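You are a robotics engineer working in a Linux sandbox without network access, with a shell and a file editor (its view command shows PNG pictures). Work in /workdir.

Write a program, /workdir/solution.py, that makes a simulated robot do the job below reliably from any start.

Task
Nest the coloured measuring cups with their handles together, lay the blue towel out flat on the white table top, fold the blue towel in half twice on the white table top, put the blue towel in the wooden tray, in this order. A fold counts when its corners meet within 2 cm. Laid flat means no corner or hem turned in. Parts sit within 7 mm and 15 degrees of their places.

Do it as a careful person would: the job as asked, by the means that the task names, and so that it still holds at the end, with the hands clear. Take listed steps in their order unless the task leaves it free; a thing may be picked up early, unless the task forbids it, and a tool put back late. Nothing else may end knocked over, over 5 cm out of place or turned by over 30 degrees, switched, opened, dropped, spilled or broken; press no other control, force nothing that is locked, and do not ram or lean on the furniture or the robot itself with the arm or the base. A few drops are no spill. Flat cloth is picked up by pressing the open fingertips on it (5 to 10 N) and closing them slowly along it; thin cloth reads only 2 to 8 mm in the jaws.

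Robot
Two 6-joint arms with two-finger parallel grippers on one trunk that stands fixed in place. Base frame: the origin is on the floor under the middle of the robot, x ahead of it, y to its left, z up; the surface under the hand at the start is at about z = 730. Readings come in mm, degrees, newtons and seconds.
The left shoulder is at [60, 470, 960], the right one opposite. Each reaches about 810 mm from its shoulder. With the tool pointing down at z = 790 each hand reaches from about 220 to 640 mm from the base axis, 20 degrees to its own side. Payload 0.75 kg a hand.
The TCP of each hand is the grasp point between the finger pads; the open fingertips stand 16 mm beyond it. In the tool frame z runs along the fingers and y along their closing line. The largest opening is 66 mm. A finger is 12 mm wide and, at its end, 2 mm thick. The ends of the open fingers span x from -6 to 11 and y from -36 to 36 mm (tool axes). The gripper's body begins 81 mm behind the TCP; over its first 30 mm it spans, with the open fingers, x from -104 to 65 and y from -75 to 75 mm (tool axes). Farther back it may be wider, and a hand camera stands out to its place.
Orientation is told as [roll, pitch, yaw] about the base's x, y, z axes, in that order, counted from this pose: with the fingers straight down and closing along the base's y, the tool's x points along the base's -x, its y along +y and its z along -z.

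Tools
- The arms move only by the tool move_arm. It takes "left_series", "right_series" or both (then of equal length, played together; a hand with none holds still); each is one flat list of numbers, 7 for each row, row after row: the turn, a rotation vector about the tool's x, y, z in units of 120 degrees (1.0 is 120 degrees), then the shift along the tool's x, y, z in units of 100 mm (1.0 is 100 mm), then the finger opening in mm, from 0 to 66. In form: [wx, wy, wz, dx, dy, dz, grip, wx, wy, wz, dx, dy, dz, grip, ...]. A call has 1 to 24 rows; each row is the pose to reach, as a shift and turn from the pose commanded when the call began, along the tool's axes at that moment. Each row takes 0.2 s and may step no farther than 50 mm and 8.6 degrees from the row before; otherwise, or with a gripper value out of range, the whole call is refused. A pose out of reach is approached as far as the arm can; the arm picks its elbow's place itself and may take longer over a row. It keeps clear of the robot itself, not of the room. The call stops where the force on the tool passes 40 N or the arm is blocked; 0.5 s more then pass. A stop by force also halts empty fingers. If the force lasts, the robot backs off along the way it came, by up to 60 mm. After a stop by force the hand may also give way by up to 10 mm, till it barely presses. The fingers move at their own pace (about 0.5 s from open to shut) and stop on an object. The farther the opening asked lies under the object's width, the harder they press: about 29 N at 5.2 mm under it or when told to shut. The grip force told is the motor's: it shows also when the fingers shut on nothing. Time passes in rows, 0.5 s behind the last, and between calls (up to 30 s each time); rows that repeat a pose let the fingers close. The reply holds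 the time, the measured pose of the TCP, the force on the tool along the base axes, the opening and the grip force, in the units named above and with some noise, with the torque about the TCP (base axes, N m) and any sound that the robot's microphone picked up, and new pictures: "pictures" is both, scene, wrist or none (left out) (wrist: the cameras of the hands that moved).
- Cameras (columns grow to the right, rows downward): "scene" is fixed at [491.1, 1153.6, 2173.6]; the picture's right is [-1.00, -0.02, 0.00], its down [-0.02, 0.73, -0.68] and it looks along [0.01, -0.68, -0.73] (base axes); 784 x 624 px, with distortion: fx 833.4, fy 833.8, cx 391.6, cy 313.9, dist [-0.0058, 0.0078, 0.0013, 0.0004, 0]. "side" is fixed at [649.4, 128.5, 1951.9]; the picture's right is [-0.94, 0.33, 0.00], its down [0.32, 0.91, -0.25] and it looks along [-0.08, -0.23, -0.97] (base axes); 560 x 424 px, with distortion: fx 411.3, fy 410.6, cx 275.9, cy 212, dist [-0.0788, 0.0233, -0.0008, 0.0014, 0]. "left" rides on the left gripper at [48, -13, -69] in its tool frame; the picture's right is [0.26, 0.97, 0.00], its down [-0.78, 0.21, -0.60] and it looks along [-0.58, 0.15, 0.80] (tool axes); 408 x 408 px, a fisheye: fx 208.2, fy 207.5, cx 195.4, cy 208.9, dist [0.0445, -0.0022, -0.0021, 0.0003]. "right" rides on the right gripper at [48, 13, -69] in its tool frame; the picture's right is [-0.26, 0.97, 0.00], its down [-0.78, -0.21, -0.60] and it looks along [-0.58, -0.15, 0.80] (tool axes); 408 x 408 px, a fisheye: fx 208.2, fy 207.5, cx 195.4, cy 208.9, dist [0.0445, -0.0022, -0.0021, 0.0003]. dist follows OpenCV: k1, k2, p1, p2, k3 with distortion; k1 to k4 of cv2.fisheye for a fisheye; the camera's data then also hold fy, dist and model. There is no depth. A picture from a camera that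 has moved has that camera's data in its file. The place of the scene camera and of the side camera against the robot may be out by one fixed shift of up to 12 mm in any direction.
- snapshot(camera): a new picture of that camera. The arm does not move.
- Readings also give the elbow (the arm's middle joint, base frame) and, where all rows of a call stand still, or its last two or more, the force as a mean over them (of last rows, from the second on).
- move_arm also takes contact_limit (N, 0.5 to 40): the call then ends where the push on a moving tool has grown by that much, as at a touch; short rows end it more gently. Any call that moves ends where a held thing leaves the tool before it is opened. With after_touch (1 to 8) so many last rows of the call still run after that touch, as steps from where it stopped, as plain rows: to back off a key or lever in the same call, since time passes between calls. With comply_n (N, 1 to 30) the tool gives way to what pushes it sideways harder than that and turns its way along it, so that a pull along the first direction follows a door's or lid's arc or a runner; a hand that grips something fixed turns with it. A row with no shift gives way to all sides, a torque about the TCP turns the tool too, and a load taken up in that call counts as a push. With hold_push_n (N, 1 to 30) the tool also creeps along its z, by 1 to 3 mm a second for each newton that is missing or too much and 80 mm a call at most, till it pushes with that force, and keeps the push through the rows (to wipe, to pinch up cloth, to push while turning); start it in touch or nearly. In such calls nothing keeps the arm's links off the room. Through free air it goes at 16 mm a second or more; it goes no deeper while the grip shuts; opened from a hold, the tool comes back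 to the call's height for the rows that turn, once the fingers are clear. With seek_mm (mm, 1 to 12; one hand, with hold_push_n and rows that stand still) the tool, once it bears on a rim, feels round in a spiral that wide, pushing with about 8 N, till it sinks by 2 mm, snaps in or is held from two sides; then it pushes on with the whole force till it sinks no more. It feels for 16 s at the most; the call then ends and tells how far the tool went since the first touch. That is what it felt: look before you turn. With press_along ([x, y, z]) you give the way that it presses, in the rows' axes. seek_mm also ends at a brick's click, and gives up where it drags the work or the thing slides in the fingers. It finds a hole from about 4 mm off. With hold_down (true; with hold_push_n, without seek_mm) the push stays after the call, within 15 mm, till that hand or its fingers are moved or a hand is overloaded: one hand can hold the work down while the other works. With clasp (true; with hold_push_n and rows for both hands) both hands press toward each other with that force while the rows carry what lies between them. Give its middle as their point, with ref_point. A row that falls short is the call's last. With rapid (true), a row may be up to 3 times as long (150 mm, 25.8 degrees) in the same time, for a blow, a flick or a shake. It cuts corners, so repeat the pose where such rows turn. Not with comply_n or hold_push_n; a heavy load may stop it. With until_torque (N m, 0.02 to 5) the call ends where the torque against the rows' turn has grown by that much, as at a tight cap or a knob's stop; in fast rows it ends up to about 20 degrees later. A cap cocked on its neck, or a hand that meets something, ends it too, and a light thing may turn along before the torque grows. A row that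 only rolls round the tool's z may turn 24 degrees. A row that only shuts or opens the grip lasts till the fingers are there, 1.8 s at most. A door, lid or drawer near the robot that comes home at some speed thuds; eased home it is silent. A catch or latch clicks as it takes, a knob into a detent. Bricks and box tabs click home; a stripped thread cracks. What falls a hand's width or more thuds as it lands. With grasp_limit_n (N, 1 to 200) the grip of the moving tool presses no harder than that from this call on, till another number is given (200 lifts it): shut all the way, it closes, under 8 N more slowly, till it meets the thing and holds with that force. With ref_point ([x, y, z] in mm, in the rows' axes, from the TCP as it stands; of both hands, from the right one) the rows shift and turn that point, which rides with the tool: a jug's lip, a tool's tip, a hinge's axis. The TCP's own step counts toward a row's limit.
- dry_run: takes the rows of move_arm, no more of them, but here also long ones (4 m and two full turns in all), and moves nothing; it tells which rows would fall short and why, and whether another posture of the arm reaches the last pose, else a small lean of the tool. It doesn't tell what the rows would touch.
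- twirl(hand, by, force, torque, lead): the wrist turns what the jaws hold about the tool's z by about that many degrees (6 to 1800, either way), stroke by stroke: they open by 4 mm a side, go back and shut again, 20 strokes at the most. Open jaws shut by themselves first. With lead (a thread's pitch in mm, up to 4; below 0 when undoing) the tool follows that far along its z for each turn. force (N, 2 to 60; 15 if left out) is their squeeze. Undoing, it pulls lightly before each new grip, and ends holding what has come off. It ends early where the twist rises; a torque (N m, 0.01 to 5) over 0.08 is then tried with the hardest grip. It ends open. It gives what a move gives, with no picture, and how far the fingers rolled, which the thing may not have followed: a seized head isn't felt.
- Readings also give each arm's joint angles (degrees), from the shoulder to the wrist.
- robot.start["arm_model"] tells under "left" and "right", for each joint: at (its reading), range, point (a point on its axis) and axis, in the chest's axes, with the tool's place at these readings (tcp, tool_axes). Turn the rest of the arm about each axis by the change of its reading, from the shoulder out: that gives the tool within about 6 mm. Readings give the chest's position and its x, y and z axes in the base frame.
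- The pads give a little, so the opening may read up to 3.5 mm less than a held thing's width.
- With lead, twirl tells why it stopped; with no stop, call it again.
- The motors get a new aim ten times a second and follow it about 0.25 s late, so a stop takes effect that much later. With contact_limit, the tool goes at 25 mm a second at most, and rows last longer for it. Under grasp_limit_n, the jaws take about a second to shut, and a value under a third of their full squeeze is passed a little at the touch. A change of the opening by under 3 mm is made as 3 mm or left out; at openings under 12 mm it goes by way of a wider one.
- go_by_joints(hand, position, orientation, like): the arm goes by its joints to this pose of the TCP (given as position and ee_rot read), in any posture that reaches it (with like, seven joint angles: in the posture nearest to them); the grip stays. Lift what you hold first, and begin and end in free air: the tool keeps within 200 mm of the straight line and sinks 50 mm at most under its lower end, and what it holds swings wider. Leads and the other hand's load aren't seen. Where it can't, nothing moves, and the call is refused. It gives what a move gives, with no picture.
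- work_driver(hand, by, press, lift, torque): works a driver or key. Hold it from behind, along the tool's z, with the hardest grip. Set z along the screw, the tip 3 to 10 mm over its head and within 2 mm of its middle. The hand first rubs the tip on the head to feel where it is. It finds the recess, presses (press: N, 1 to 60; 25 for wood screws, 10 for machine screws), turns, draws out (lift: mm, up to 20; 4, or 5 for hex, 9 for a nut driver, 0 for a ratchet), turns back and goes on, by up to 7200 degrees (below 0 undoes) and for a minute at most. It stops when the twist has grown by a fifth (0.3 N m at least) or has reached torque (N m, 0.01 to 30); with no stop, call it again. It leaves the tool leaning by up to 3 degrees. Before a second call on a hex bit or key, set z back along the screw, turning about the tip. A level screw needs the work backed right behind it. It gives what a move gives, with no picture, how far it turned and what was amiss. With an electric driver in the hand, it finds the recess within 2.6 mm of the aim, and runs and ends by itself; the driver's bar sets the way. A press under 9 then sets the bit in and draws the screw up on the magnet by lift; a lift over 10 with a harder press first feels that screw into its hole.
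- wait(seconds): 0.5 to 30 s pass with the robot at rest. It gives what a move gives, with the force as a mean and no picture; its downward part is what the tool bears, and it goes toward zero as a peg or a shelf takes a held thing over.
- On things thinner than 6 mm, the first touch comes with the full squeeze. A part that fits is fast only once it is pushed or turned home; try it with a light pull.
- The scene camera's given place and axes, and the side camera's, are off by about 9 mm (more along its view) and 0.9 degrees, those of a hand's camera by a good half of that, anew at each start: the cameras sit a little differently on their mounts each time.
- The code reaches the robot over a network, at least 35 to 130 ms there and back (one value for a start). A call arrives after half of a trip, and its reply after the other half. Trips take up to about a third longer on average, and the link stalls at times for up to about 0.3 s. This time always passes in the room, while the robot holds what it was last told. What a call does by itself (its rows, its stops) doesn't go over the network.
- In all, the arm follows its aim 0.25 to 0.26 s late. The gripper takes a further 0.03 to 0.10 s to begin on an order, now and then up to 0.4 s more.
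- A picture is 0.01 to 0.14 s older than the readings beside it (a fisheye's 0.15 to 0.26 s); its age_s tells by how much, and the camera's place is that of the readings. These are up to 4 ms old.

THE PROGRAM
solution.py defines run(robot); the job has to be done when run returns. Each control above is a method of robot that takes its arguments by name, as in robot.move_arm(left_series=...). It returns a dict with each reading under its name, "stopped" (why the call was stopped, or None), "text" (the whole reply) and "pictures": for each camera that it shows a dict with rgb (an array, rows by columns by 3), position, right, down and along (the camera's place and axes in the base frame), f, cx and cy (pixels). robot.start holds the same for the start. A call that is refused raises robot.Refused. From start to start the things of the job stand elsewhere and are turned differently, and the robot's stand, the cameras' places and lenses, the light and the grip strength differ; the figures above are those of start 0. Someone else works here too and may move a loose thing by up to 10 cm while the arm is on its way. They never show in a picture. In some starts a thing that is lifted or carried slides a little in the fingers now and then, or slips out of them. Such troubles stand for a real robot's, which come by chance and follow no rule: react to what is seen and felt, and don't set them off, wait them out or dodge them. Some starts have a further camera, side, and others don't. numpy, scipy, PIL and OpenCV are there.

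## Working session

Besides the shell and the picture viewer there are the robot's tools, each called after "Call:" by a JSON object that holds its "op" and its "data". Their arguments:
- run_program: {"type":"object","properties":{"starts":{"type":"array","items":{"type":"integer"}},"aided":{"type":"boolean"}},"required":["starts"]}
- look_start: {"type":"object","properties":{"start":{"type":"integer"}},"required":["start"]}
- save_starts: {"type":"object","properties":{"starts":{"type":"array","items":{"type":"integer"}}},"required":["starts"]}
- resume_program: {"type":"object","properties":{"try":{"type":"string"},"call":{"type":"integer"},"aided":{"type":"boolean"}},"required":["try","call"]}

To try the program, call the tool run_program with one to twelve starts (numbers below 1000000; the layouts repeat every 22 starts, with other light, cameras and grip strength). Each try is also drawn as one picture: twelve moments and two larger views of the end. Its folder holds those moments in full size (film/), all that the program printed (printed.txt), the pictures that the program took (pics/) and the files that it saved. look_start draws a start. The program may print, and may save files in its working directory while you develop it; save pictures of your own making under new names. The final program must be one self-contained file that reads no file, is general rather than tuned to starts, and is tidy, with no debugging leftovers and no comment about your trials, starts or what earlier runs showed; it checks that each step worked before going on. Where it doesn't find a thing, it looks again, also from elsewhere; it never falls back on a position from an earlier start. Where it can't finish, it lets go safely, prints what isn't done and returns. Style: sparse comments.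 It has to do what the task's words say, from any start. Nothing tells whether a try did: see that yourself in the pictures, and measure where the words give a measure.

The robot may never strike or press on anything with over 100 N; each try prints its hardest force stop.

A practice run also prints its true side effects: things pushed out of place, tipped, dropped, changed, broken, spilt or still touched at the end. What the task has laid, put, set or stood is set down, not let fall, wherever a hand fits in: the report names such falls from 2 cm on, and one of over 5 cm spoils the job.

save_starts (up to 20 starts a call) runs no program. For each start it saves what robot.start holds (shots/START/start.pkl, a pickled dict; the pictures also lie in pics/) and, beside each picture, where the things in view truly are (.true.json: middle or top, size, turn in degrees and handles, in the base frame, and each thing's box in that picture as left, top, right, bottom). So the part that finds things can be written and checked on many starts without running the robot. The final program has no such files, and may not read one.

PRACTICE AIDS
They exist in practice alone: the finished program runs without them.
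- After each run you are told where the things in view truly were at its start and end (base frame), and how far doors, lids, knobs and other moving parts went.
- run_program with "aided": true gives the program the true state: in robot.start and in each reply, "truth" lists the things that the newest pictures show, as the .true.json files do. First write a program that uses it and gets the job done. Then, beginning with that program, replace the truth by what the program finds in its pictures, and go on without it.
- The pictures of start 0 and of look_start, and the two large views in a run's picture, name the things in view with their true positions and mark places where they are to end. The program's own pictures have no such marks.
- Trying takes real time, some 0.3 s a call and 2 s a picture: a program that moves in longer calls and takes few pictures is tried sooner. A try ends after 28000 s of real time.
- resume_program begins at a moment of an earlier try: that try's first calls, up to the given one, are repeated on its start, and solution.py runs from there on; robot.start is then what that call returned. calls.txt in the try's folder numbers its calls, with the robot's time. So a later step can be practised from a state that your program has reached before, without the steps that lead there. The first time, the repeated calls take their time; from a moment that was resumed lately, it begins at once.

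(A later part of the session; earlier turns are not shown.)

```bash
cd /workdir && sed -n 268,292p src/p7_towel.py && cat src/p2_arm.py && grep -n "def strain" -A14 src/p4_cups.py && grep -n "def reach_for" -A16 src/p4_cups.py && grep -n "def park" -A16 src/p4_cups.py && grep -n "def clearance" -A16 src/*.py
```

```text
    @staticmethod
    def crease_lean(arm, point, yaw):
        return next((lean for lean in range(20, 36, 2) if strain(arm, fingertips(point, yaw, lean)) < 556), 36)

    def threshold(self):
        """The least x at which the hands may start to lay the towel away from the robot."""
        return max(self.near - 20, 225)

    def site(self, near):
        """The middle of the place for the flat towel, and the bearing of its short sides."""
        free = cv2.distanceTransform(np.uint8(self.heights == 0), cv2.DIST_L2, 5) * CELL
        s, t = np.meshgrid(np.linspace(-WIDTH / 2, WIDTH / 2 + 60 * near, 12), [-LENGTH / 2, LENGTH / 2])
        best = -math.inf, None
        for angle in (-12, -8, -4, 0) if near else (-4, 0):
            d, n = heading(angle), heading(angle + 90)
            for x, y in itertools.product(range(390, 461, 10), range(-120, -29, 5)):
                middle = np.array([x, y, TABLE])
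                sides = middle + s[..., None] * d + t[..., None] * n
                camera = middle + (-110 if near else 110) * d + (LENGTH / 2 + 45) * n
                ends = {arm: middle - side * 126 * d for arm, side in self.sides.items()}
                ends = {arm: fingertips(end, angle, self.crease_lean(arm, end, angle)) for arm, end in ends.items()}
                start = norm((middle + 229 * d + 195 * n - self.rig.left.shoulder)[:2])
                margins = np.array([on_map(free, sides).min(), 15 + on_map(free, camera[None, None]).min(),
                                    sides[..., 0].min() - self.near + 15, 2 * (745 - start) if near else x - self.threshold() - 190,
                                    590 - max(strain(arm, T) for arm, T in ends.items()), 20 + 2 * clearance(ends[self.rig.left]), -45 - y])

# ---------------------------------------------------------------- arms

JOINTS = [0, 1, 3, 4, 5, 6]
STIFFNESS = np.array([3700.0, 3700.0, 4500.0, 2000.0, 2000.0, 1000.0])  # N mm per degree
STAND_FRONT, STAND_TOP = 187.0, 855.0


def finger_points(opening, side):
    """Points on the edges of one finger, in the tool's frame."""
    s = np.linspace(0, 1, 12)[:, None, None]
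    tip = np.array([[-6, 0, 15], [11, 0, 15], [-6, 3, 15], [11, 3, 15]])
    root = np.array([[-22, 0, -62], [22, 0, -62], [-22, 44, -62], [22, 44, -62]])
    return (tip + s * (root - tip) + [0, opening / 2, 0]).reshape(-1, 3) * [1, side, 1]


HAND = np.vstack([finger_points(50, -1), finger_points(50, 1),
                  [[x, y, -58] for x in (35, 68) for y in (-32, 0, 32)],
                  [[x, side * y, -81] for x, y in ((-104, 10), (-60, 45), (0, 75), (35, 55), (65, 10)) for side in (-1, 1)],
                  [50 * heading(angle) + UP * z for angle in range(0, 360, 45) for z in (-130, -200)]])


def clearance(T):
    """How far the hand, in one pose or each of many, stays from the robot's stand."""
    x, z = (T[..., k, :3] @ HAND.T + T[..., k, 3:] for k in (0, 2))
    return np.where(z < STAND_TOP, x - STAND_FRONT, 999).min(-1)


class Arm:
    """Kinematics of one arm. errors holds those of its joint readings, camera mount and base, six each."""

    def __init__(self, name, start):
        model, chest = start["arm_model"][name], np.array(start["chest position"], float).round()
        self.name = name
        self.zero = np.array(model["at"])[JOINTS]
        self.points = np.array(model["point"])[JOINTS] + chest
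        self.axes = unit(np.array(model["axis"])[JOINTS])
        self.limits = np.array(model["range"])[JOINTS]
        self.home = pose(model["tcp"] + chest, Rotation.from_matrix(np.array(model["tool_axes"]).T).as_matrix())
        self.shoulder = self.points[1]
        self.errors = np.zeros(18)
        self.blur = 0.0
        self.read(start)
        self.mount = inv(self.forward(self.q)) @ View(start["pictures"][name]).pose
        self.goal = self.q.copy()
        self.aim = None
        self.way = np.zeros(6)
        self.offset = np.zeros(3)
        self.grip = OPEN

    def forward(self, q, jacobian=False):
        R, t, axes, points = np.eye(3), np.zeros(3), [], []
        for axis, point, angle in zip(self.axes, self.points, q - self.zero):
            axes.append(R @ axis)
            points.append(R @ point + t)
            R = R @ turn(axis * angle)
            t = points[-1] - R @ point
        T = pose(t, R) @ self.home
        if not jacobian:
            return T
        axes = np.array(axes)
        return T, np.vstack([np.radians(np.cross(axes, T[:3, 3] - points).T), axes.T])

    def miss(self, q, target):
        T, J = self.forward(q, True)
        return np.r_[target[:3, 3] - T[:3, 3], turn_of(target[:3, :3] @ T[:3, :3].T)], J

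    def solve(self, target, q=None):
        """Joint readings at which the tool truly has this pose; None if out of reach."""
        q = (self.goal if q is None else q) + self.errors[:6]
        target = inv(self.base(self.errors)) @ shifted(target, self.offset)
        for _ in range(40):
            e, J = self.miss(q, target)
            if np.abs(e).max() < 0.01:
                q = q - self.errors[:6]
                return q if self.room(q) > 0 else None
            step = np.linalg.solve(J.T @ J + 1e-3 * np.eye(6), J.T @ e)
            q = q + step * min(1, 15 / np.abs(step).max())
        return None

    def seed(self, target):
        """Joint angles near those of a usual posture for this pose."""
        azimuth = bearing(target[:3, 3] - self.shoulder)
        roll = wrap(bearing(-target[:3, 0]) - azimuth)
        side = np.sign(self.axes[0, 2])
        return np.array([side * azimuth, 30, 80, 0, 70, -side * roll])

    def room(self, q):
        """Least distance to a joint's limit or to the stretched elbow."""
        spare = np.minimum(q - self.limits[:, 0], self.limits[:, 1] - q) - 1
        return min(spare.min(), q[2] + self.errors[2] - 24)

    def read(self, reply):
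        told = np.array(reply[self.name + "_joint angles"])[JOINTS]
        R = Rotation.from_euler("xyz", reply[self.name + "_ee_rot"], degrees=True).as_matrix() @ DOWN
        e, J = self.miss(told, pose(reply[self.name + "_position"], R))
        self.q = told + np.linalg.solve(J.T @ J + 2 * np.eye(6), J.T @ e)
        self.width, self.squeeze = reply[self.name + "_width"], reply[self.name + "_grasp_force"]
        self.force = np.array(reply.get(self.name + "_mean force", reply[self.name + "_ft_force"]))

    def base(self, errors):
        return pose(self.shoulder) @ nudge(errors[12:]) @ pose(-self.shoulder)

    def tool(self, q=None):
        return self.base(self.errors) @ self.forward((self.q if q is None else q) + self.errors[:6])

    def wanted(self):
        return shifted(self.tool(self.goal), -self.offset)

    def trim(self, height=True):
        """Makes up, from now on, for what the tool misses its goal by in free air."""
        error = (self.tool() - self.wanted())[:3, 3]
        self.offset[:2] -= (0.7 * error[:2]).clip(-2.5, 2.5)
        self.offset[2] = (self.offset[2] - height * error[2]).clip(-9, 9)

    def holds(self):
        return self.grip == 0 and self.width > 0.8

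    def camera(self, q, errors=None):
        errors = self.errors if errors is None else errors
        return self.base(errors) @ self.forward(q + errors[:6]) @ self.mount @ nudge(errors[6:12])

    def lag(self, q, way):
        """How far each joint stays off its aim when it moves the given way (-1 to 1)."""
        T = self.forward(q)
        reach = norm((T[:3, 3] - 200 * T[:3, 2] - self.shoulder)[:2])
        rising = np.array([-0.15, 0.35, -0.1, -0.13, -0.25, -0.2])
        falling = np.array([0.15, 0.0052 * reach, 0.85, 0.13, 0.25, 0.2])
        return (rising + falling) / 2 + way * (rising - falling) / 2

    def aims(self, goals, push=0.0):
        """Joint aims that make the soft joints follow these goals, pressing down with push newtons."""
        aims = []
        for q in goals:
            step = q - self.goal
            self.way = np.where(np.abs(step) > 0.02, np.sign(step), self.way)
            self.goal = q
            torque = -push * np.degrees(self.forward(q, True)[1][2])
            aims.append(q - self.lag(q, self.way) + torque / STIFFNESS)
        return aims


class Rig:
    """Moves the arms in the true frame and takes their pictures."""

    def __init__(self, robot):
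        self.robot = robot
        self.left, self.right = self.arms = [Arm(name, robot.start) for name in ("left", "right")]
        self.stopped = None

    def note(self, reply):
        for arm in self.arms:
            arm.read(reply)
        self.stopped = reply["stopped"] or ("out of reach" if "out of reach" in reply["text"] else None)

    def command(self, arm, aim):
        """Goes by the joints; unlike rows, this does not depend on what was commanded before."""
        T = arm.forward(aim)
        angles = Rotation.from_matrix(T[:3, :3] @ DOWN).as_euler("xyz", degrees=True)
        try:
            self.note(self.robot.go_by_joints(hand=arm.name, position=T[:3, 3].tolist(), orientation=angles.tolist(),
                                              like=np.insert(aim, 2, 0).tolist()))
        except self.robot.Refused as refusal:
            self.stopped = str(refusal)
        arm.aim = arm.q.copy() if self.stopped else aim

    def jump(self, arm, q):
        self.command(arm, arm.aims([q])[0])
        self.check_stop([arm])

    def check_stop(self, arms):
        """After a stop the arms are told to stay where they are."""
        reason = self.stopped
        if reason:
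            for arm in arms:
                arm.goal, arm.way = arm.q.copy(), np.zeros(6)
                self.command(arm, arm.aims([arm.goal])[0])
            raise Trouble(f"move stopped: {reason}")

    def send(self, aims, grips=None, landed=False):
        """Plays joint aims, given per arm as lists of equal length, with an opening for each.

        Cloth that buckles between fingers on the table counts as lost now and then; landed plays on through that.
        """
        arms, rows = list(aims), []
        last = {arm: arm.aim for arm in arms}
        for k in range(len(aims[arms[0]])):
            steps = [gap(arm.forward(last[arm]), arm.forward(aims[arm][k])) for arm in arms]
            parts = max(1, *(math.ceil(max(d / 46, a / 8)) for d, a in steps))
            for s in np.arange(1, parts + 1) / parts:
                rows.append({arm: (last[arm] + s * (aims[arm][k] - last[arm]),
                                   grips[arm][k] if grips and arm in grips else arm.grip) for arm in arms})
            last = {arm: aims[arm][k] for arm in arms}
        while rows:
            series, played = {}, 24
            for arm in arms:
                origin, numbers = inv(arm.forward(arm.aim)), []
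                for row in rows[:played]:
                    arm.aim, arm.grip = row[arm]
                    T = origin @ arm.forward(arm.aim)
                    numbers += [*turn_of(T[:3, :3]) / 120, *T[:3, 3] / 100, arm.grip]
                series[arm.name + "_series"] = [float(x) for x in numbers]
            self.note(self.robot.move_arm(**series))
            lost = landed and re.search(r"row (\d+).*left the tool", self.stopped or "")
            if lost:
                played = int(lost[1])
                for arm in arms:
                    self.command(arm, rows[played - 1][arm][0])
            else:
                self.check_stop(arms)
            rows = rows[played:]

    def follow(self, paths, step=35.0, swing=7.0):
        """Takes each arm along straight lines through its list of poses, all arms in step."""
        goals = {arm: [arm.goal] for arm in paths}
        last = {arm: arm.wanted() for arm in paths}
        for targets in zip(*paths.values()):
            targets = dict(zip(paths, targets))
            gaps = [gap(last[arm], T) for arm, T in targets.items()]
            count = max(1, *(math.ceil(max(d / step, a / swing)) for d, a in gaps))
            for arm, T in targets.items():
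                for s in np.arange(1, count + 1) / count:
                    q = arm.solve(blend(last[arm], T, s), goals[arm][-1])
                    if q is None:
                        raise Trouble(f"the {arm.name} hand cannot reach {T[:3, 3].round()}")
                    goals[arm].append(q)
            last = targets
        self.send({arm: arm.aims(qs[1:]) for arm, qs in goals.items()})

    def move(self, arm, *targets, **pace):
        self.follow({arm: targets}, **pace)

    def travel(self, goals):
        """Takes each arm to its joint angles along a straight line in joint space."""
        count = 1
        for arm, q in goals.items():
            arm.offset[:2] = 0
            poses = [arm.forward(arm.goal + s * (q - arm.goal)) for s in np.linspace(0, 1, 9)]
            d, a = np.max([gap(A, B) for A, B in zip(poses, poses[1:])], 0) * 8
            count = max(count, math.ceil(d / 42), math.ceil(a / 7.5))
        shares = np.arange(1, count + 1) / count
        self.send({arm: arm.aims([arm.goal + s * (q - arm.goal) for s in shares]) for arm, q in goals.items()})

    def lower(self, targets, heights, step=4.0):
        """Descends in stages to these heights over the targets; the first stage has to end in free air."""
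        for stage, height in enumerate(heights):
            for arm in targets if stage else ():
                arm.trim(height=stage == 1)
            self.follow({arm: [shifted(T, UP * height)] for arm, T in targets.items()}, step=step)

    def fingers(self, arms, opening, step=OPEN):
        rows = max(1, int(min(abs(arm.grip - opening) for arm in arms) / step))
        grips = {arm: np.linspace(arm.grip, opening, rows + 1)[1:] for arm in arms}
        self.send({arm: [arm.aim] * rows for arm in arms}, grips)

    def look(self, *arms):
        """Pictures from the hands at rest, with their cameras' true poses."""
        self.note(self.robot.wait(seconds=0.5))
        views = [View(self.robot.snapshot(camera=arm.name)["pictures"][arm.name]) for arm in arms]
        for view, arm in zip(views, arms):
            view.arm, view.q, view.opening, view.pose = arm, arm.q.copy(), arm.width, arm.camera(arm.q)
        return [balance(view) for view in views]
34:def strain(arm, T):
35-    """Distance from the shoulder to the wrist."""
36-    return norm(T[..., :3, 3] - 200 * T[..., :3, 2] - arm.shoulder)
37-
38-
39-class Pinch:
40-    """A way to hold a cup by its wall: where on the rim, with the cup on which side, and how much the hand leans."""
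41-
42-    def __init__(self, cup, azimuth, side, lean):
43-        self.lean, self.spot = lean, (azimuth, side)
44-        self.handle_hidden = abs(side * (azimuth - 180) + 70)
45-        wall = heading(azimuth) * (cup.radius - WALL / 2) + UP * (cup.height - BITE)
46-        self.hand = hand_pose(wall, azimuth + 90 * side, lean) @ pose((-PAD, 0, -TIP))
47-        self.outer_finger = heading(azimuth) * (cup.radius + 10)
48-        back, inward = -heading(azimuth + 90 * side), -heading(azimuth)
17:def reach_for(arm, target):
18-    return arm.solve(target, arm.seed(target))
19-
20-
21-def go(rig, arm, target):
22-    q = arm.solve(target)
23-    if q is None or np.abs(q - arm.goal).max() > 60:
24-        q = reach_for(arm, target)
25-    if q is None:
26-        raise Trouble(f"the {arm.name} hand cannot reach {target[:3, 3].round()}")
27-    rig.travel({arm: q})
28-
29-
30-def park(rig, *arms):
31-    rig.travel({arm: reach_for(arm, hand_pose(*PARK[arm.name])) for arm in arms})
32-
33-
30:def park(rig, *arms):
31-    rig.travel({arm: reach_for(arm, hand_pose(*PARK[arm.name])) for arm in arms})
32-
33-
34-def strain(arm, T):
35-    """Distance from the shoulder to the wrist."""
36-    return norm(T[..., :3, 3] - 200 * T[..., :3, 2] - arm.shoulder)
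37-
38-
39-class Pinch:
40-    """A way to hold a cup by its wall: where on the rim, with the cup on which side, and how much the hand leans."""
41-
42-    def __init__(self, cup, azimuth, side, lean):
43-        self.lean, self.spot = lean, (azimuth, side)
44-        self.handle_hidden = abs(side * (azimuth - 180) + 70)
45-        wall = heading(azimuth) * (cup.radius - WALL / 2) + UP * (cup.height - BITE)
46-        self.hand = hand_pose(wall, azimuth + 90 * side, lean) @ pose((-PAD, 0, -TIP))
src/p2_arm.py:23:def clearance(T):
src/p2_arm.py-24-    """How far the hand, in one pose or each of many, stays from the robot's stand."""
src/p2_arm.py-25-    x, z = (T[..., k, :3] @ HAND.T + T[..., k, 3:] for k in (0, 2))
src/p2_arm.py-26-    return np.where(z < STAND_TOP, x - STAND_FRONT, 999).min(-1)
src/p2_arm.py-27-
src/p2_arm.py-28-
src/p2_arm.py-29-class Arm:
src/p2_arm.py-30-    """Kinematics of one arm. errors holds those of its joint readings, camera mount and base, six each."""
src/p2_arm.py-31-
src/p2_arm.py-32-    def __init__(self, name, start):
src/p2_arm.py-33-        model, chest = start["arm_model"][name], np.array(start["chest position"], float).round()
src/p2_arm.py-34-        self.name = name
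src/p2_arm.py-35-        self.zero = np.array(model["at"])[JOINTS]
src/p2_arm.py-36-        self.points = np.array(model["point"])[JOINTS] + chest
src/p2_arm.py-37-        self.axes = unit(np.array(model["axis"])[JOINTS])
src/p2_arm.py-38-        self.limits = np.array(model["range"])[JOINTS]
src/p2_arm.py-39-        self.home = pose(model["tcp"] + chest, Rotation.from_matrix(np.array(model["tool_axes"]).T).as_matrix())
```

```bash
cd /workdir && cat src/p5_cloth.py && cat dev/devlib.py && cat dev/e1.py
```

```text
# ---------------------------------------------------------------- seeing the towel and the tray

LENGTH, WIDTH = 430.0, 292.0
CHECKS = 36.0
TRAY = 290.0, 230.0, 30.0
TRAY_FLOOR = 6.0
MAP = np.stack(np.meshgrid(np.arange(130, 800, CELL), np.arange(-740, 360, CELL), [TABLE]), -1)[:, :, 0]


def disc(radius):
    return cv2.getStructuringElement(cv2.MORPH_ELLIPSE, (2 * round(radius / CELL) + 1,) * 2)


def on_map(image, points):
    return sample(image, (np.asarray(points)[..., :2] - MAP[0, 0, :2]) / CELL)


def blueness(view):
    r, g, b = cv2.split(view.image)
    return np.minimum(b - r, 3.5 * np.minimum(g - r, b - g)) / (b + r + 0.1)


def woodness(view):
    return np.float32((view.hue > 14) & (view.hue < 48) & (view.saturation > 0.27))


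def mosaic(views, measure, level):
    """Lays a measure of the pictures out on MAP, favouring near views. Also tells which cells were seen."""
    points = MAP + UP * (level - TABLE)
    total = weight = 0
    for view in views:
        uv = view.project(points)
        share = sample(unblocked(view), uv) * np.float32(300 / norm(points - view.pose[:3, 3])) ** 8
        total, weight = total + share * sample(measure(view), uv), weight + share
    return total / (weight + 1e-9), weight > 1e-4


def largest_patch(mask):
    count, labels, stats, _ = cv2.connectedComponentsWithStats(np.uint8(mask))
    if count < 2:
        return np.zeros(mask.shape, np.uint8)
    return np.uint8(binary_fill_holes(labels == 1 + stats[1:, cv2.CC_STAT_AREA].argmax()))


def outline_of(mask):
    """The mask's edge as points CELL apart, anticlockwise from above."""
    contour = max(cv2.findContours(mask, cv2.RETR_EXTERNAL, cv2.CHAIN_APPROX_NONE)[0], key=len)[::-1, 0]
    points = MAP[contour[:, 1], contour[:, 0]]
    points = (points + np.roll(points, 1, 0) + np.roll(points, -1, 0)) / 3
    run = np.r_[0, norm(np.diff(points, axis=0)).cumsum()]
    return np.stack([np.interp(np.arange(0, run[-1], CELL), run, p) for p in points.T], 1)


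def line_through(points):
    """A point and a direction, running from the first of the points to the last."""
    dx, dy, x, y = cv2.fitLine(np.float32(points[:, :2]), cv2.DIST_HUBER, 2, 0.01, 0.01)[:, 0]
    along = np.array([dx, dy, 0.0])
    return np.array([x, y, TABLE]), along * (1 if along @ (points[-1] - points[0]) > 0 else -1)


def crossing(first, second):
    (p, u), (q, v) = first, second
    return p + u * np.cross(q - p, v)[2] / (np.cross(u, v)[2] + 1e-9)


class Corner:
    """A place where the outline turns; blunt is how much of its apex is missing."""

    def __init__(self, points):
        middle = len(points) // 2
        for start, end, missing in ((13, 36, 15), (6, 28, 8)):
            before = line_through(points[middle - end:middle - start + 1])
            after = line_through(points[middle + start:middle + end + 1])
            self.angle = 180 - (bearing(after[1]) - bearing(before[1]) + 90) % 360 + 90
            self.inward = bearing(after[1]) + self.angle / 2
            self.apex = crossing(before, after) if self.angle > 20 else points[middle]
            self.blunt = norm(points - self.apex).min()
            self.tip = self.apex + heading(self.inward) * max(0, self.blunt - 5)
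            self.square = abs(self.angle - 90) < 14 and self.blunt < missing
            if self.square:
                break


class Chart:
    """The towel as seen from above."""

    def __init__(self, views, level=TABLE + 1):
        self.views = views
        self.shade, seen = mosaic(views, blueness, level)
        strongest = cv2.dilate(self.shade, disc(7))
        blue = (self.shade > 0.07) & (self.shade > 0.4 * strongest) & (cv2.dilate(strongest, disc(20)) > 0.22)
        self.mask = largest_patch(cv2.morphologyEx(np.uint8(blue), cv2.MORPH_CLOSE, disc(24)))
        self.area = self.mask.sum() * CELL**2
        self.found = self.area > 2500
        self.corners, self.whole = [], False
        if not self.found:
            return
        self.middle = MAP[self.mask > 0].mean(0)
        self.outline = points = outline_of(self.mask)
        unseen = on_map(cv2.dilate(np.uint8(~seen), disc(12)), points[None])[0] > 0
        self.whole = not unseen.any()
        back, on = unit(points - np.roll(points, 20, 0)), unit(np.roll(points, -20, 0) - points)
        turning = np.degrees(np.arctan2(np.cross(back, on)[:, 2], (back * on).sum(1)))
        for k in np.flatnonzero((turning > 42) & (turning == maximum_filter1d(turning, 41, mode="wrap"))):
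            near = np.arange(k - 36, k + 37) % len(points)
            if not unseen[near[23:-23]].any():
                self.corners.append(Corner(points[near]))

    def hem(self, start, end):
        """From 0 to 1, how well the checks to the left of this line run along it."""
        along = unit(end - start)
        s, t = np.meshgrid(np.arange(30, norm(end - start) - 30, CELL), np.arange(8, 62, CELL))
        points = start + s[..., None] * along + t[..., None] * np.cross(UP, along)
        strip, cloth = on_map(self.shade, points), on_map(self.mask, points)
        size = 27, 27
        level = cv2.blur(strip, size)
        stripes = sum(cv2.blur((cv2.blur(strip, way) - level) ** 2, size) for way in ((27, 1), (1, 27)))
        return float((cloth * stripes / (cv2.blur((strip - level) ** 2, size) + 1e-4)).mean())

    def bulge(self, start, end):
        """How far the outline keeps away from this line."""
        return norm(np.linspace(start, end, 30)[:, None] - self.outline).min(1).max()

    def rectangle(self):
        """The corners of four lines fitted to the outline, anticlockwise from the near left one."""
        points = self.outline
        box = np.array([at(p, TABLE) for p in cv2.boxPoints(cv2.minAreaRect(np.float32(points[:, :2])))])
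        box = box if np.cross(box[1] - box[0], box[2] - box[1])[2] > 0 else box[::-1]
        for _ in range(2):
            ways = unit(np.roll(box, -1, 0) - box)
            nearest = np.cross(ways, points[:, None] - box)[..., 2].argmin(1)
            sides = [points[nearest == k] for k in range(4)]
            if min(map(len, sides)) >= 10:
                lines = [line_through(side[(side @ way).argsort()]) for side, way in zip(sides, ways)]
                box = np.array([crossing(lines[k - 1], lines[k]) for k in range(4)])
        return np.roll(box, -(box[:, 1] - box[:, 0]).argmax(), 0)

    def flaws(self, deep, wide):
        """How far the outline is from a rectangle of this size, and how much of its bluntest corner is missing."""
        if not self.whole:
            return math.inf, math.inf
        box, points, apexes, blunts, skews = self.rectangle(), self.outline, [], [], []
        for k in range(4):
            outward = unit(unit(box[k] - box[k - 1]) + unit(box[k] - box[k - 3]))
            near = points[((points @ outward).argmax() + np.arange(-36, 37)) % len(points)]
            before, after = line_through(near[:24]), line_through(near[49:])
            apexes.append(crossing(before, after))
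            blunts.append(((apexes[-1] - near) @ outward).min())
            skews.append(abs(wrap(bearing(after[1]) - bearing(before[1]) - 90)))
        sides = np.roll(apexes, -1, 0) - apexes
        dent = np.cross(unit(sides), points[:, None] - apexes)[..., 2].min(1).max()
        print('   flaws', norm(sides), round(dent), np.round(skews), np.round(blunts))  # DEBUG
        return max(dent, *skews, *np.abs(norm(sides) - [wide, deep] * 2) - 2), max(blunts)


def dark_stripe(shade, point, way, along):
    """How far along way the middle of the nearest dark stripe lies from point."""
    s, t = np.meshgrid(np.arange(-CHECKS, CHECKS + 1, CELL), np.arange(8, 62, CELL))
    profile, weights = on_map(shade, point + s[..., None] * way + t[..., None] * along).mean(0), np.hanning(s.shape[1])
    wave = (profile - np.average(profile, weights=weights)) * weights * np.exp(2j * np.pi * s[0] / CHECKS)
    return np.angle(wave.sum()) * CHECKS / (2 * np.pi)


def hanging_length(view, top):
    """How far the towel reaches down from top, seen from the left."""
    aside, down = np.meshgrid(np.arange(-130, 131, CELL), np.arange(0, top[2] - TABLE, CELL))
    uv = view.project(top + aside[..., None] * heading(0) - down[..., None] * UP)
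    blue = np.uint8(sample(blueness(view) * (unblocked(view) > 0.3), uv) > 0.15)
    blue = cv2.morphologyEx(cv2.morphologyEx(blue, cv2.MORPH_OPEN, disc(2)), cv2.MORPH_CLOSE, disc(20))
    return down[largest_patch(blue) > 0].max(initial=0)


def find_tray(views):
    """The tray's pose, with x along it, or None."""
    wood, seen = mosaic(views, woodness, TABLE + TRAY[2])
    wood = np.float32(np.where(seen, wood, 0.5))
    x, y = np.meshgrid(*[np.arange(-200, 201, CELL)] * 2)
    best = 0.62, None
    for yaw in range(-90, 90, 3):
        along, across = heading(yaw), heading(yaw + 90)
        outside = np.maximum(np.abs(x * along[0] + y * along[1]) - TRAY[0] / 2, np.abs(x * across[0] + y * across[1]) - TRAY[1] / 2)
        inner, rim, ring = outside < -20, (outside >= -20) & (outside < 0), (outside >= 0) & (outside < 16)
        scores = cv2.filter2D(wood, -1, np.float32(0.2 * inner / inner.sum() + 0.8 * rim / rim.sum() - ring / ring.sum()))
        cell = np.unravel_index(scores.argmax(), scores.shape)
        if scores[cell] > best[0]:
            best = scores[cell], standing(*MAP[cell][:2], yaw, TABLE + TRAY_FLOOR)
    print('   tray', round(float(best[0]), 2), None if best[1] is None else (best[1][:2, 3], round(yaw_of(best[1]))))  # DEBUG
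    return best[1]


def near_edge(views):
    """The x from which on the table is there."""
    top, _ = mosaic(views, lambda view: np.float32((view.saturation < 0.2) | (blueness(view) > 0.07)), TABLE)
    rows = np.abs(MAP[:, 0, 1] + 100) < 200
    gaps = MAP[0, (top[rows].mean(0) < 0.7) & (MAP[0, :, 0] < 330), 0]
    return gaps.max(initial=MAP[0, 0, 0])

import pickle, time, copy
np.set_printoptions(precision=1, suppress=True, linewidth=200)
say=print
_dbg=[]
def print(*a,**k):
    if 'View' in globals() and not _dbg and QUIET: _dbg.append(open('dbg.txt','w'))
    say(*a,**(dict(file=_dbg[0],flush=True) if _dbg else {}))
QUIET=False
class Timeout(BaseException): pass
class Rec:
    limit=1e9
    def __init__(s, robot):
        s.rig=None; s.base=0; s.robot=robot; s.start=robot.start; s.Refused=robot.Refused; s.log=[('start',{},robot.start)]; s.last=robot.start; s.t=robot.start.get('t',0)
    def __getattr__(s,name):
        f=getattr(s.robot,name)
        def g(**kw):
            if s.t>s.limit: raise Timeout()
            t0=time.time(); r=f(**kw); r['wall']=time.time()-t0; r['arms']=copy.deepcopy([a.__dict__ for a in s.rig.arms]) if s.rig else None; s.log.append((name,kw,r)); s.last=r; s.t=r.get('t',s.t); r.get('stopped') and print('STOP',r['stopped'][:60]); return r
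        return g
    def save(s): print('wall',round(sum(r.get('wall',0) for _,_,r in s.log[1:])),'pics',round(sum(r.get('wall',0) for n,_,r in s.log[1:] if n=='snapshot')),'sim',round(s.t-s.start['t'])); pickle.dump(s.log,open('log.pkl','wb'))
def towel_truth(rec,cam='side'):
    r=rec.snapshot(camera=cam)
    for o in r.get('truth',[]) if isinstance(r.get('truth'),list) else r.get('truth',{}).get('things',[]):
        if 'towel' in o['name']: return o
def things(r):
    t=r.get('truth',[]); return t['things'] if isinstance(t,dict) else t
def true_cups(truth):
    out={}
    D=[120,90,82,70,61,52,39]
    for o in truth:
        if 'measure' in o['name']:
            i=int(np.argmin([abs(o['size'][1]-d) for d in D])); a=math.radians(o['yaw'])
            out[i]=np.array([o['centre'][0]-25*math.cos(a),o['centre'][1]-25*math.sin(a),o['yaw'],*o['foot_top_z'],o['tilt']])
    return out
def keep(obj,name='state.pkl'):
    rig=obj.rig; rb=rig.robot; rig.robot=None
    d=dict(arms=[a.__dict__ for a in rig.arms],cups=[{k:v for k,v in c.__dict__.items() if k not in('pinches','stations')} for c in obj.cups],bare=obj.bare)
    pickle.dump(d,open(name,'wb')); rig.robot=rb
def restore(rec,path):
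    d=pickle.load(open(path,'rb'))
    rig=Rig.__new__(Rig); rig.robot=rec; rig.stopped=None; rig.arms=[]
    for a in d['arms']:
        arm=Arm.__new__(Arm); arm.__dict__.update(a); rig.arms.append(arm)
    rig.left,rig.right=rig.arms; rec.rig=rig
    return rig,d
def gauge(run):
    d=pickle.load(open(f'/workdir/runs/{run}/survey.pkl','rb')); s=int(run.split('start')[1])%22
    import json,glob
    tr={}
    for f in glob.glob(f'/workdir/shots/{s}/pics/*.true.json'):
        t=json.load(open(f)); tr.update(true_cups(t['things'] if isinstance(t,dict) else t))
    ks=[k for k in tr if d['cups'][k]['pose'] is not None]
    A=np.array([tr[k][:2] for k in ks]); B=np.array([d['cups'][k]['pose'][:2,3] for k in ks])
    a,b=A-A.mean(0),B-B.mean(0); th=math.atan2((a[:,0]*b[:,1]-a[:,1]*b[:,0]).sum(),(a*b).sum())
    G=pose((0,0,0),turn(UP*math.degrees(th))); G[:2,3]=B.mean(0)-G[:2,:2]@A.mean(0)
    return G
def tw(rec,G,label='',cam='side'):
    o=towel_truth(rec,cam)
    if o is None: print(label,'towel not in view'); return None
    c=carry(G,o['own_corners']); print(label,'call',len(rec.log)-1+rec.base,c.round().astype(int).tolist(),'open',o['lies_open'],'top',o['top_z'],{k:v for k,v in o.items() if k not in('name','centre','corners','top_z','own_corners','lies_open','box')} or ''); return c
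def resume(rec,run,call):
    """call: number in calls.txt of that run"""
    log=pickle.load(open(f'/workdir/runs/{run}/log.pkl','rb'))
    total=int(open(f'/workdir/runs/{run}/calls.txt').read().strip().split('\n')[-1].split()[0]); i=call-(total-(len(log)-1)); assert i>0
    rig=Rig.__new__(Rig); rig.robot=rec; rig.stopped=None; rig.arms=[]
    for a in log[i][2]['arms']:
        arm=Arm.__new__(Arm); arm.__dict__.update(a); rig.arms.append(arm)
    rig.left,rig.right=rig.arms; rec.rig=rig; rec.base=call
    if 'left_width' in log[i][2]: rig.note(log[i][2])
    return rig
def report(rig): print('   ',*[f'{a.name} {tip_of(a.tool())} err {a.tool()[:3,3]-a.wanted()[:3,3]} w {a.width} g {a.squeeze} f {a.force};' for a in rig.arms])
def shots(rig,*names):
    rig.note(rig.robot.wait(seconds=0.5))
    for n in names: rig.robot.snapshot(camera=n)
def meets(c): print('   meet 0-3',(c[0]-c[3]).round(),'1-2',(c[1]-c[2]).round(),'0-1',(c[0]-c[1]).round(),'3-2',(c[3]-c[2]).round())
def spread4(c): return round(max(norm(a-b) for a in c for b in c))
def truth_of(rec):
    for n,k,r in rec.log[::-1]:
        for o in things(r):
            if 'towel' in o['name']:
                c=np.array(o['own_corners']); d=lambda i,j:round(norm(c[i]-c[j]))
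                return f"open {o['lies_open']} top {o['top_z']} sides {d(0,1),d(1,2),d(2,3),d(3,0)} diag {d(0,2),d(1,3)} {c.astype(int).tolist()}"
        if n=='snapshot': break
    return ''

def truth_towel(rec):
    for n,k,r in rec.log[::-1][:12]:
        for o in things(r):
            if 'towel' in o['name']: return o
def flaw(o):
    """how far each own corner is from the best fitting true rectangle"""
    c=np.array(o['own_corners'])[:,:2]; best=None
    for m in (1,-1):
        A=np.array([[-215,-146*m],[215,-146*m],[215,146*m],[-215,146*m]],float); w=np.ones(4)
        for _ in range(12):
            a,b=A-w@A/w.sum(),c-w@c/w.sum(); th=math.atan2((w*(a[:,0]*b[:,1]-a[:,1]*b[:,0])).sum(),(w[:,None]*a*b).sum())
            e=norm(a@turn(UP*math.degrees(th))[:2,:2].T-b); w=1/(9+e**2)
        if best is None or e.sum()<best.sum(): best=e
    order=sorted(range(4),key=lambda k:(c[k,0]>c[:,0].mean(),-c[k,1]))
    return best[order].round().astype(int)
RES=[]
def probe(rig,label,*cams):
    rec=rig.robot
    if not hasattr(rec,'log'): return
    if cams!=('scene',): rig.note(rec.wait(seconds=0.5))
    for c in cams: rec.snapshot(camera=c)
    note(rec,label,w=[a.width for a in rig.arms],sq=[a.squeeze for a in rig.arms],tips=[tip_of(a.tool()) for a in rig.arms])
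def note(rec,label,**k):
    o=None
    for n,kw,r in rec.log[::-1]:
        if n!='snapshot' or o is not None: break
        o=next((x for x in things(r) if 'towel' in x['name']),None)
    RES.append(dict(label=label,call=len(rec.log)-1,t=rec.t,o=o,**k))

import random, traceback
ASKEW,ASIDE=5,3.5
def pairs(o):
    c=np.array(o['own_corners']); return round(norm(c[0]-c[1])),round(norm(c[2]-c[3]))
def run(robot):
    global QUIET; QUIET=True
    rec=Rec(robot); rec.limit=LIMIT; out=[]; R=random.Random(int(abs(robot.start['left_position'][0]*977+robot.start['right_position'][1]*131)*10))
    def mark(s,show=True): show and out.append(s); print('##',s,len(rec.log)-1,round(rec.t),truth_of(rec))
    try:
        rig=Rig(rec); rec.rig=rig; N=Nesting(rig); N.survey(); keep(N,'survey.pkl')
        N.nest(); park(rig,*rig.arms); keep(N); mark(f'N{round(rec.t)}/{len(N.failed)}')
        T=Towel(rig,N.cups); T.look_at_tray()
        STY=[None,(50,6),(40,17),(32,5)]; order=R.sample(STY,4); finals=0; state=0; tests=5; views=0; T.used=None; crashes=0; tries=0
        while True:
            try:
                chart=T.scan(); o=truth_towel(rec)
                if not chart.found: chart=T.stowed()[1]; o=truth_towel(rec)
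                share=chart.area/LENGTH/WIDTH; used,T.used=T.used,None
                note(rec,'scan',share=share,used=used,state=state,laid=list(T.laid))
                if chart.whole: chart.measures(*SIZES[state])
                if state==0:
                    f=flaw(o); final=used is not None and not used[0]; finals+=final
                    mark(('' if used is None else 'A' if used[0] else 'F')+('' if not used else str(STY.index(used[1])))+(f":{f.max()}" if final else ''))
                    if final and share>0.88 and chart.whole and views<4: views+=1; T.corner_views(chart.box); note(rec,'closeups',flaw=f)
                    if final and chart.whole and f.max()<=9 and o['lies_open']>=0.97 and finals>=4:
                        F=FOLDS[0]; F.shift=R.choice([2,5,7]); note(rec,'fold1',shift=F.shift,box=chart.box); state=1; tries=0; T.laid=[]; T.fold(chart.box,F)
                        continue
                    if final and finals<4 and f[:2].max()<=9: T.laid=[True]
                    T.style=order[finals] if finals<4 else R.choice(STY); T.pull=R.choice([3,10]); T.spread(chart)
                elif state==1:
                    mark(f'h{max(pairs(o))}',tries==0); tries+=1
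                    if not chart.whole or abs(share-0.49)>0.1 or tries>9: state=0; continue
                    F=FOLDS[1]; F.opening,F.push,F.slow,F.insets=R.choice([44,66]),R.choice([2.5,5,9]),R.choice([1,2]),(R.choice([12,24]),R.choice([-3,4,19,32]))
                    F.test=tests>0; tests-=1
                    note(rec,'fold2',opening=F.opening,push=F.push,slow=F.slow,insets=F.insets,test=F.test,box=chart.box); T.fold(chart.box,F); state=2
                else:
                    mark(f"q{spread4(np.array(o['own_corners']))}"); state=0
                    if chart.whole and abs(share-0.25)<0.07:
                        T.scoop=R.choice([40,50]),R.choice([3,6]); note(rec,'stow',scoop=T.scoop,box=chart.box); T.stow(chart.box)
                        ok=T.stowed()[0]; note(rec,'stowed',ok=ok); mark(f"s{spread4(np.array(truth_towel(rec)['own_corners']))}{'+' if ok else '-'}")
            except Trouble as e:
                note(rec,'trouble',e=str(e)); T.used=None
                if not (state==1 and 'crease' in str(e)): mark('!'+str(e)[-9:])
                try: T.let_go()
                except Trouble as e: mark('!!'+str(e)[-9:])
            except Exception as e:
                print(traceback.format_exc()); mark('CRASH '+repr(e)[:40]); crashes+=1; state=0
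                if crashes>3: break
                T.let_go()
    except (Trouble,Timeout) as e: mark('END '+str(e))
    finally: rec.save(); pickle.dump(RES,open('res.pkl','wb')); say(' '.join(out))
LIMIT=1750
```

```bash
cd /workdir && grep -n "def trail" -A26 src_049/p7_towel.py; cat tmp/ed.py; sed -n 1,33p src/p4_cups.py; grep -n "def hand_pose" -A12 src/*.py
```

```text
142:    def trail(self, chart):
143-        """Hangs the towel from the right hand and draws it out, so that its lowest corner trails behind."""
144-        rig, arm = self.rig, self.rig.right
145-        spots = [(self.bite(chart, corner), corner.inward) for corner in sorted(chart.corners, key=lambda c: -c.tip[1])]
146-        inside = MAP[cv2.erode(chart.mask, disc(20)) > 0][::60]
147-        spots += [(point, 45) for point in inside[norm(inside - arm.shoulder).argsort()]]
148-        spots = [(point, yaw + self.twist()) for point, yaw in spots[self.misses // 2:] + spots]
149-        grasp = next((T for T in (self.pinch_pose(arm, *spot, slack=60) for spot in spots) if T is not None), None)
150-        if grasp is None:
151-            return self.fetch(spots)
152-        park(rig, rig.left)
153-        self.pinch({arm: grasp})
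154-        bring(rig, {arm: outstretched(arm, fingertips(np.array([380, -120, TABLE + 300]), 20, 20, 50))})
155-        stations = [((360, 90, 535), 60, 80), ((358, 70, 490), 65, 74), ((355, -20, 415), 75, 62),
156-                    ((350, -210, 265), 90, 42), ((340, -400, 110), 90, 25)]
157-        stations = [{arm: fingertips(np.array(point) + UP * TABLE, yaw, lean)} for point, yaw, lean in stations]
158-        sweep(rig, stations[:1], 30)
159-        rig.note(rig.robot.wait(seconds=1.0))
160-        sweep(rig, stations[1:])
161-        return None
162-
163-    def fetch(self, spots):
164-        """Draws a towel that the right hand cannot reach to the middle."""
165-        arm = self.rig.left
166-        grasp = next((T for T in (self.pinch_pose(arm, *spot, slack=90) for spot in spots) if T is not None), None)
167-        if grasp is None:
168-            raise Trouble("the towel is out of reach")
def sub(f,a,b,n=1):
    s=open(f).read(); assert s.count(a)>=1,(f,a); open(f,'w').write(s.replace(a,b) if n==0 else s.replace(a,b,n))
def between(f,a,b,new):
    s=open(f).read(); i=s.index(a); j=s.index(b,i) if b else len(s); open(f,'w').write(s[:i]+new+s[j:])
p1,p2,p3,p4,p5,p6,p7=['/workdir/src/'+n+'.py' for n in 'p1_geom p2_arm p3_sight p4_cups p5_cloth p6_hands p7_towel'.split()]

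# ---------------------------------------------------------------- nesting the cups

PARK = {"left": ((300, 330, 1000), -30), "right": ((300, -330, 1000), 30)}
SURVEY = {"left": [((270, 290, 900), -35, 8), ((400, 260, 930), -60, 0), ((520, 240, 930), -140, -8),
                   ((420, 130, 960), 0, -12), ((460, 80, 905), 70, 0), ((340, 40, 920), 15, 18)],
          "right": [((270, -250, 930), 55, 15), ((450, -100, 925), 125, 0), ((470, 20, 935), 60, 25),
                    ((380, -40, 960), 50, -5), ((280, 10, 905), 0, 0), ((370, -10, 905), 150, 10)]}
BITE = 10.0
PAD = 2.5
AJAR = 22.0
FLOOR = 4.0
DROP = 10.0
ASKEW, ASIDE = 9.0, 5.3


def reach_for(arm, target):
    return arm.solve(target, arm.seed(target))


def go(rig, arm, target):
    q = arm.solve(target)
    if q is None or np.abs(q - arm.goal).max() > 60:
        q = reach_for(arm, target)
    if q is None:
        raise Trouble(f"the {arm.name} hand cannot reach {target[:3, 3].round()}")
    rig.travel({arm: q})


def park(rig, *arms):
    rig.travel({arm: reach_for(arm, hand_pose(*PARK[arm.name])) for arm in arms})


src/p1_geom.py:93:def hand_pose(p, yaw, lean=0.0, toward=None):
src/p1_geom.py-94-    """Fingers down, camera looking toward yaw; the fingertips lean toward the given bearing."""
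src/p1_geom.py-95-    axis = heading((yaw if toward is None else toward) - 90)
src/p1_geom.py-96-    return pose(p, turn(axis * lean) @ turn(UP * yaw) @ DOWN)
src/p1_geom.py-97-
src/p1_geom.py-98-
src/p1_geom.py-99-def sample(image, uv):
src/p1_geom.py-100-    uv = np.asarray(uv, np.float32)
src/p1_geom.py-101-    return cv2.remap(image, uv[..., 0], uv[..., 1], cv2.INTER_LINEAR)
src/p1_geom.py-102-
src/p1_geom.py-103-
src/p1_geom.py-104-class View:
src/p1_geom.py-105-    """A picture with its lens and the pose of its camera."""
```

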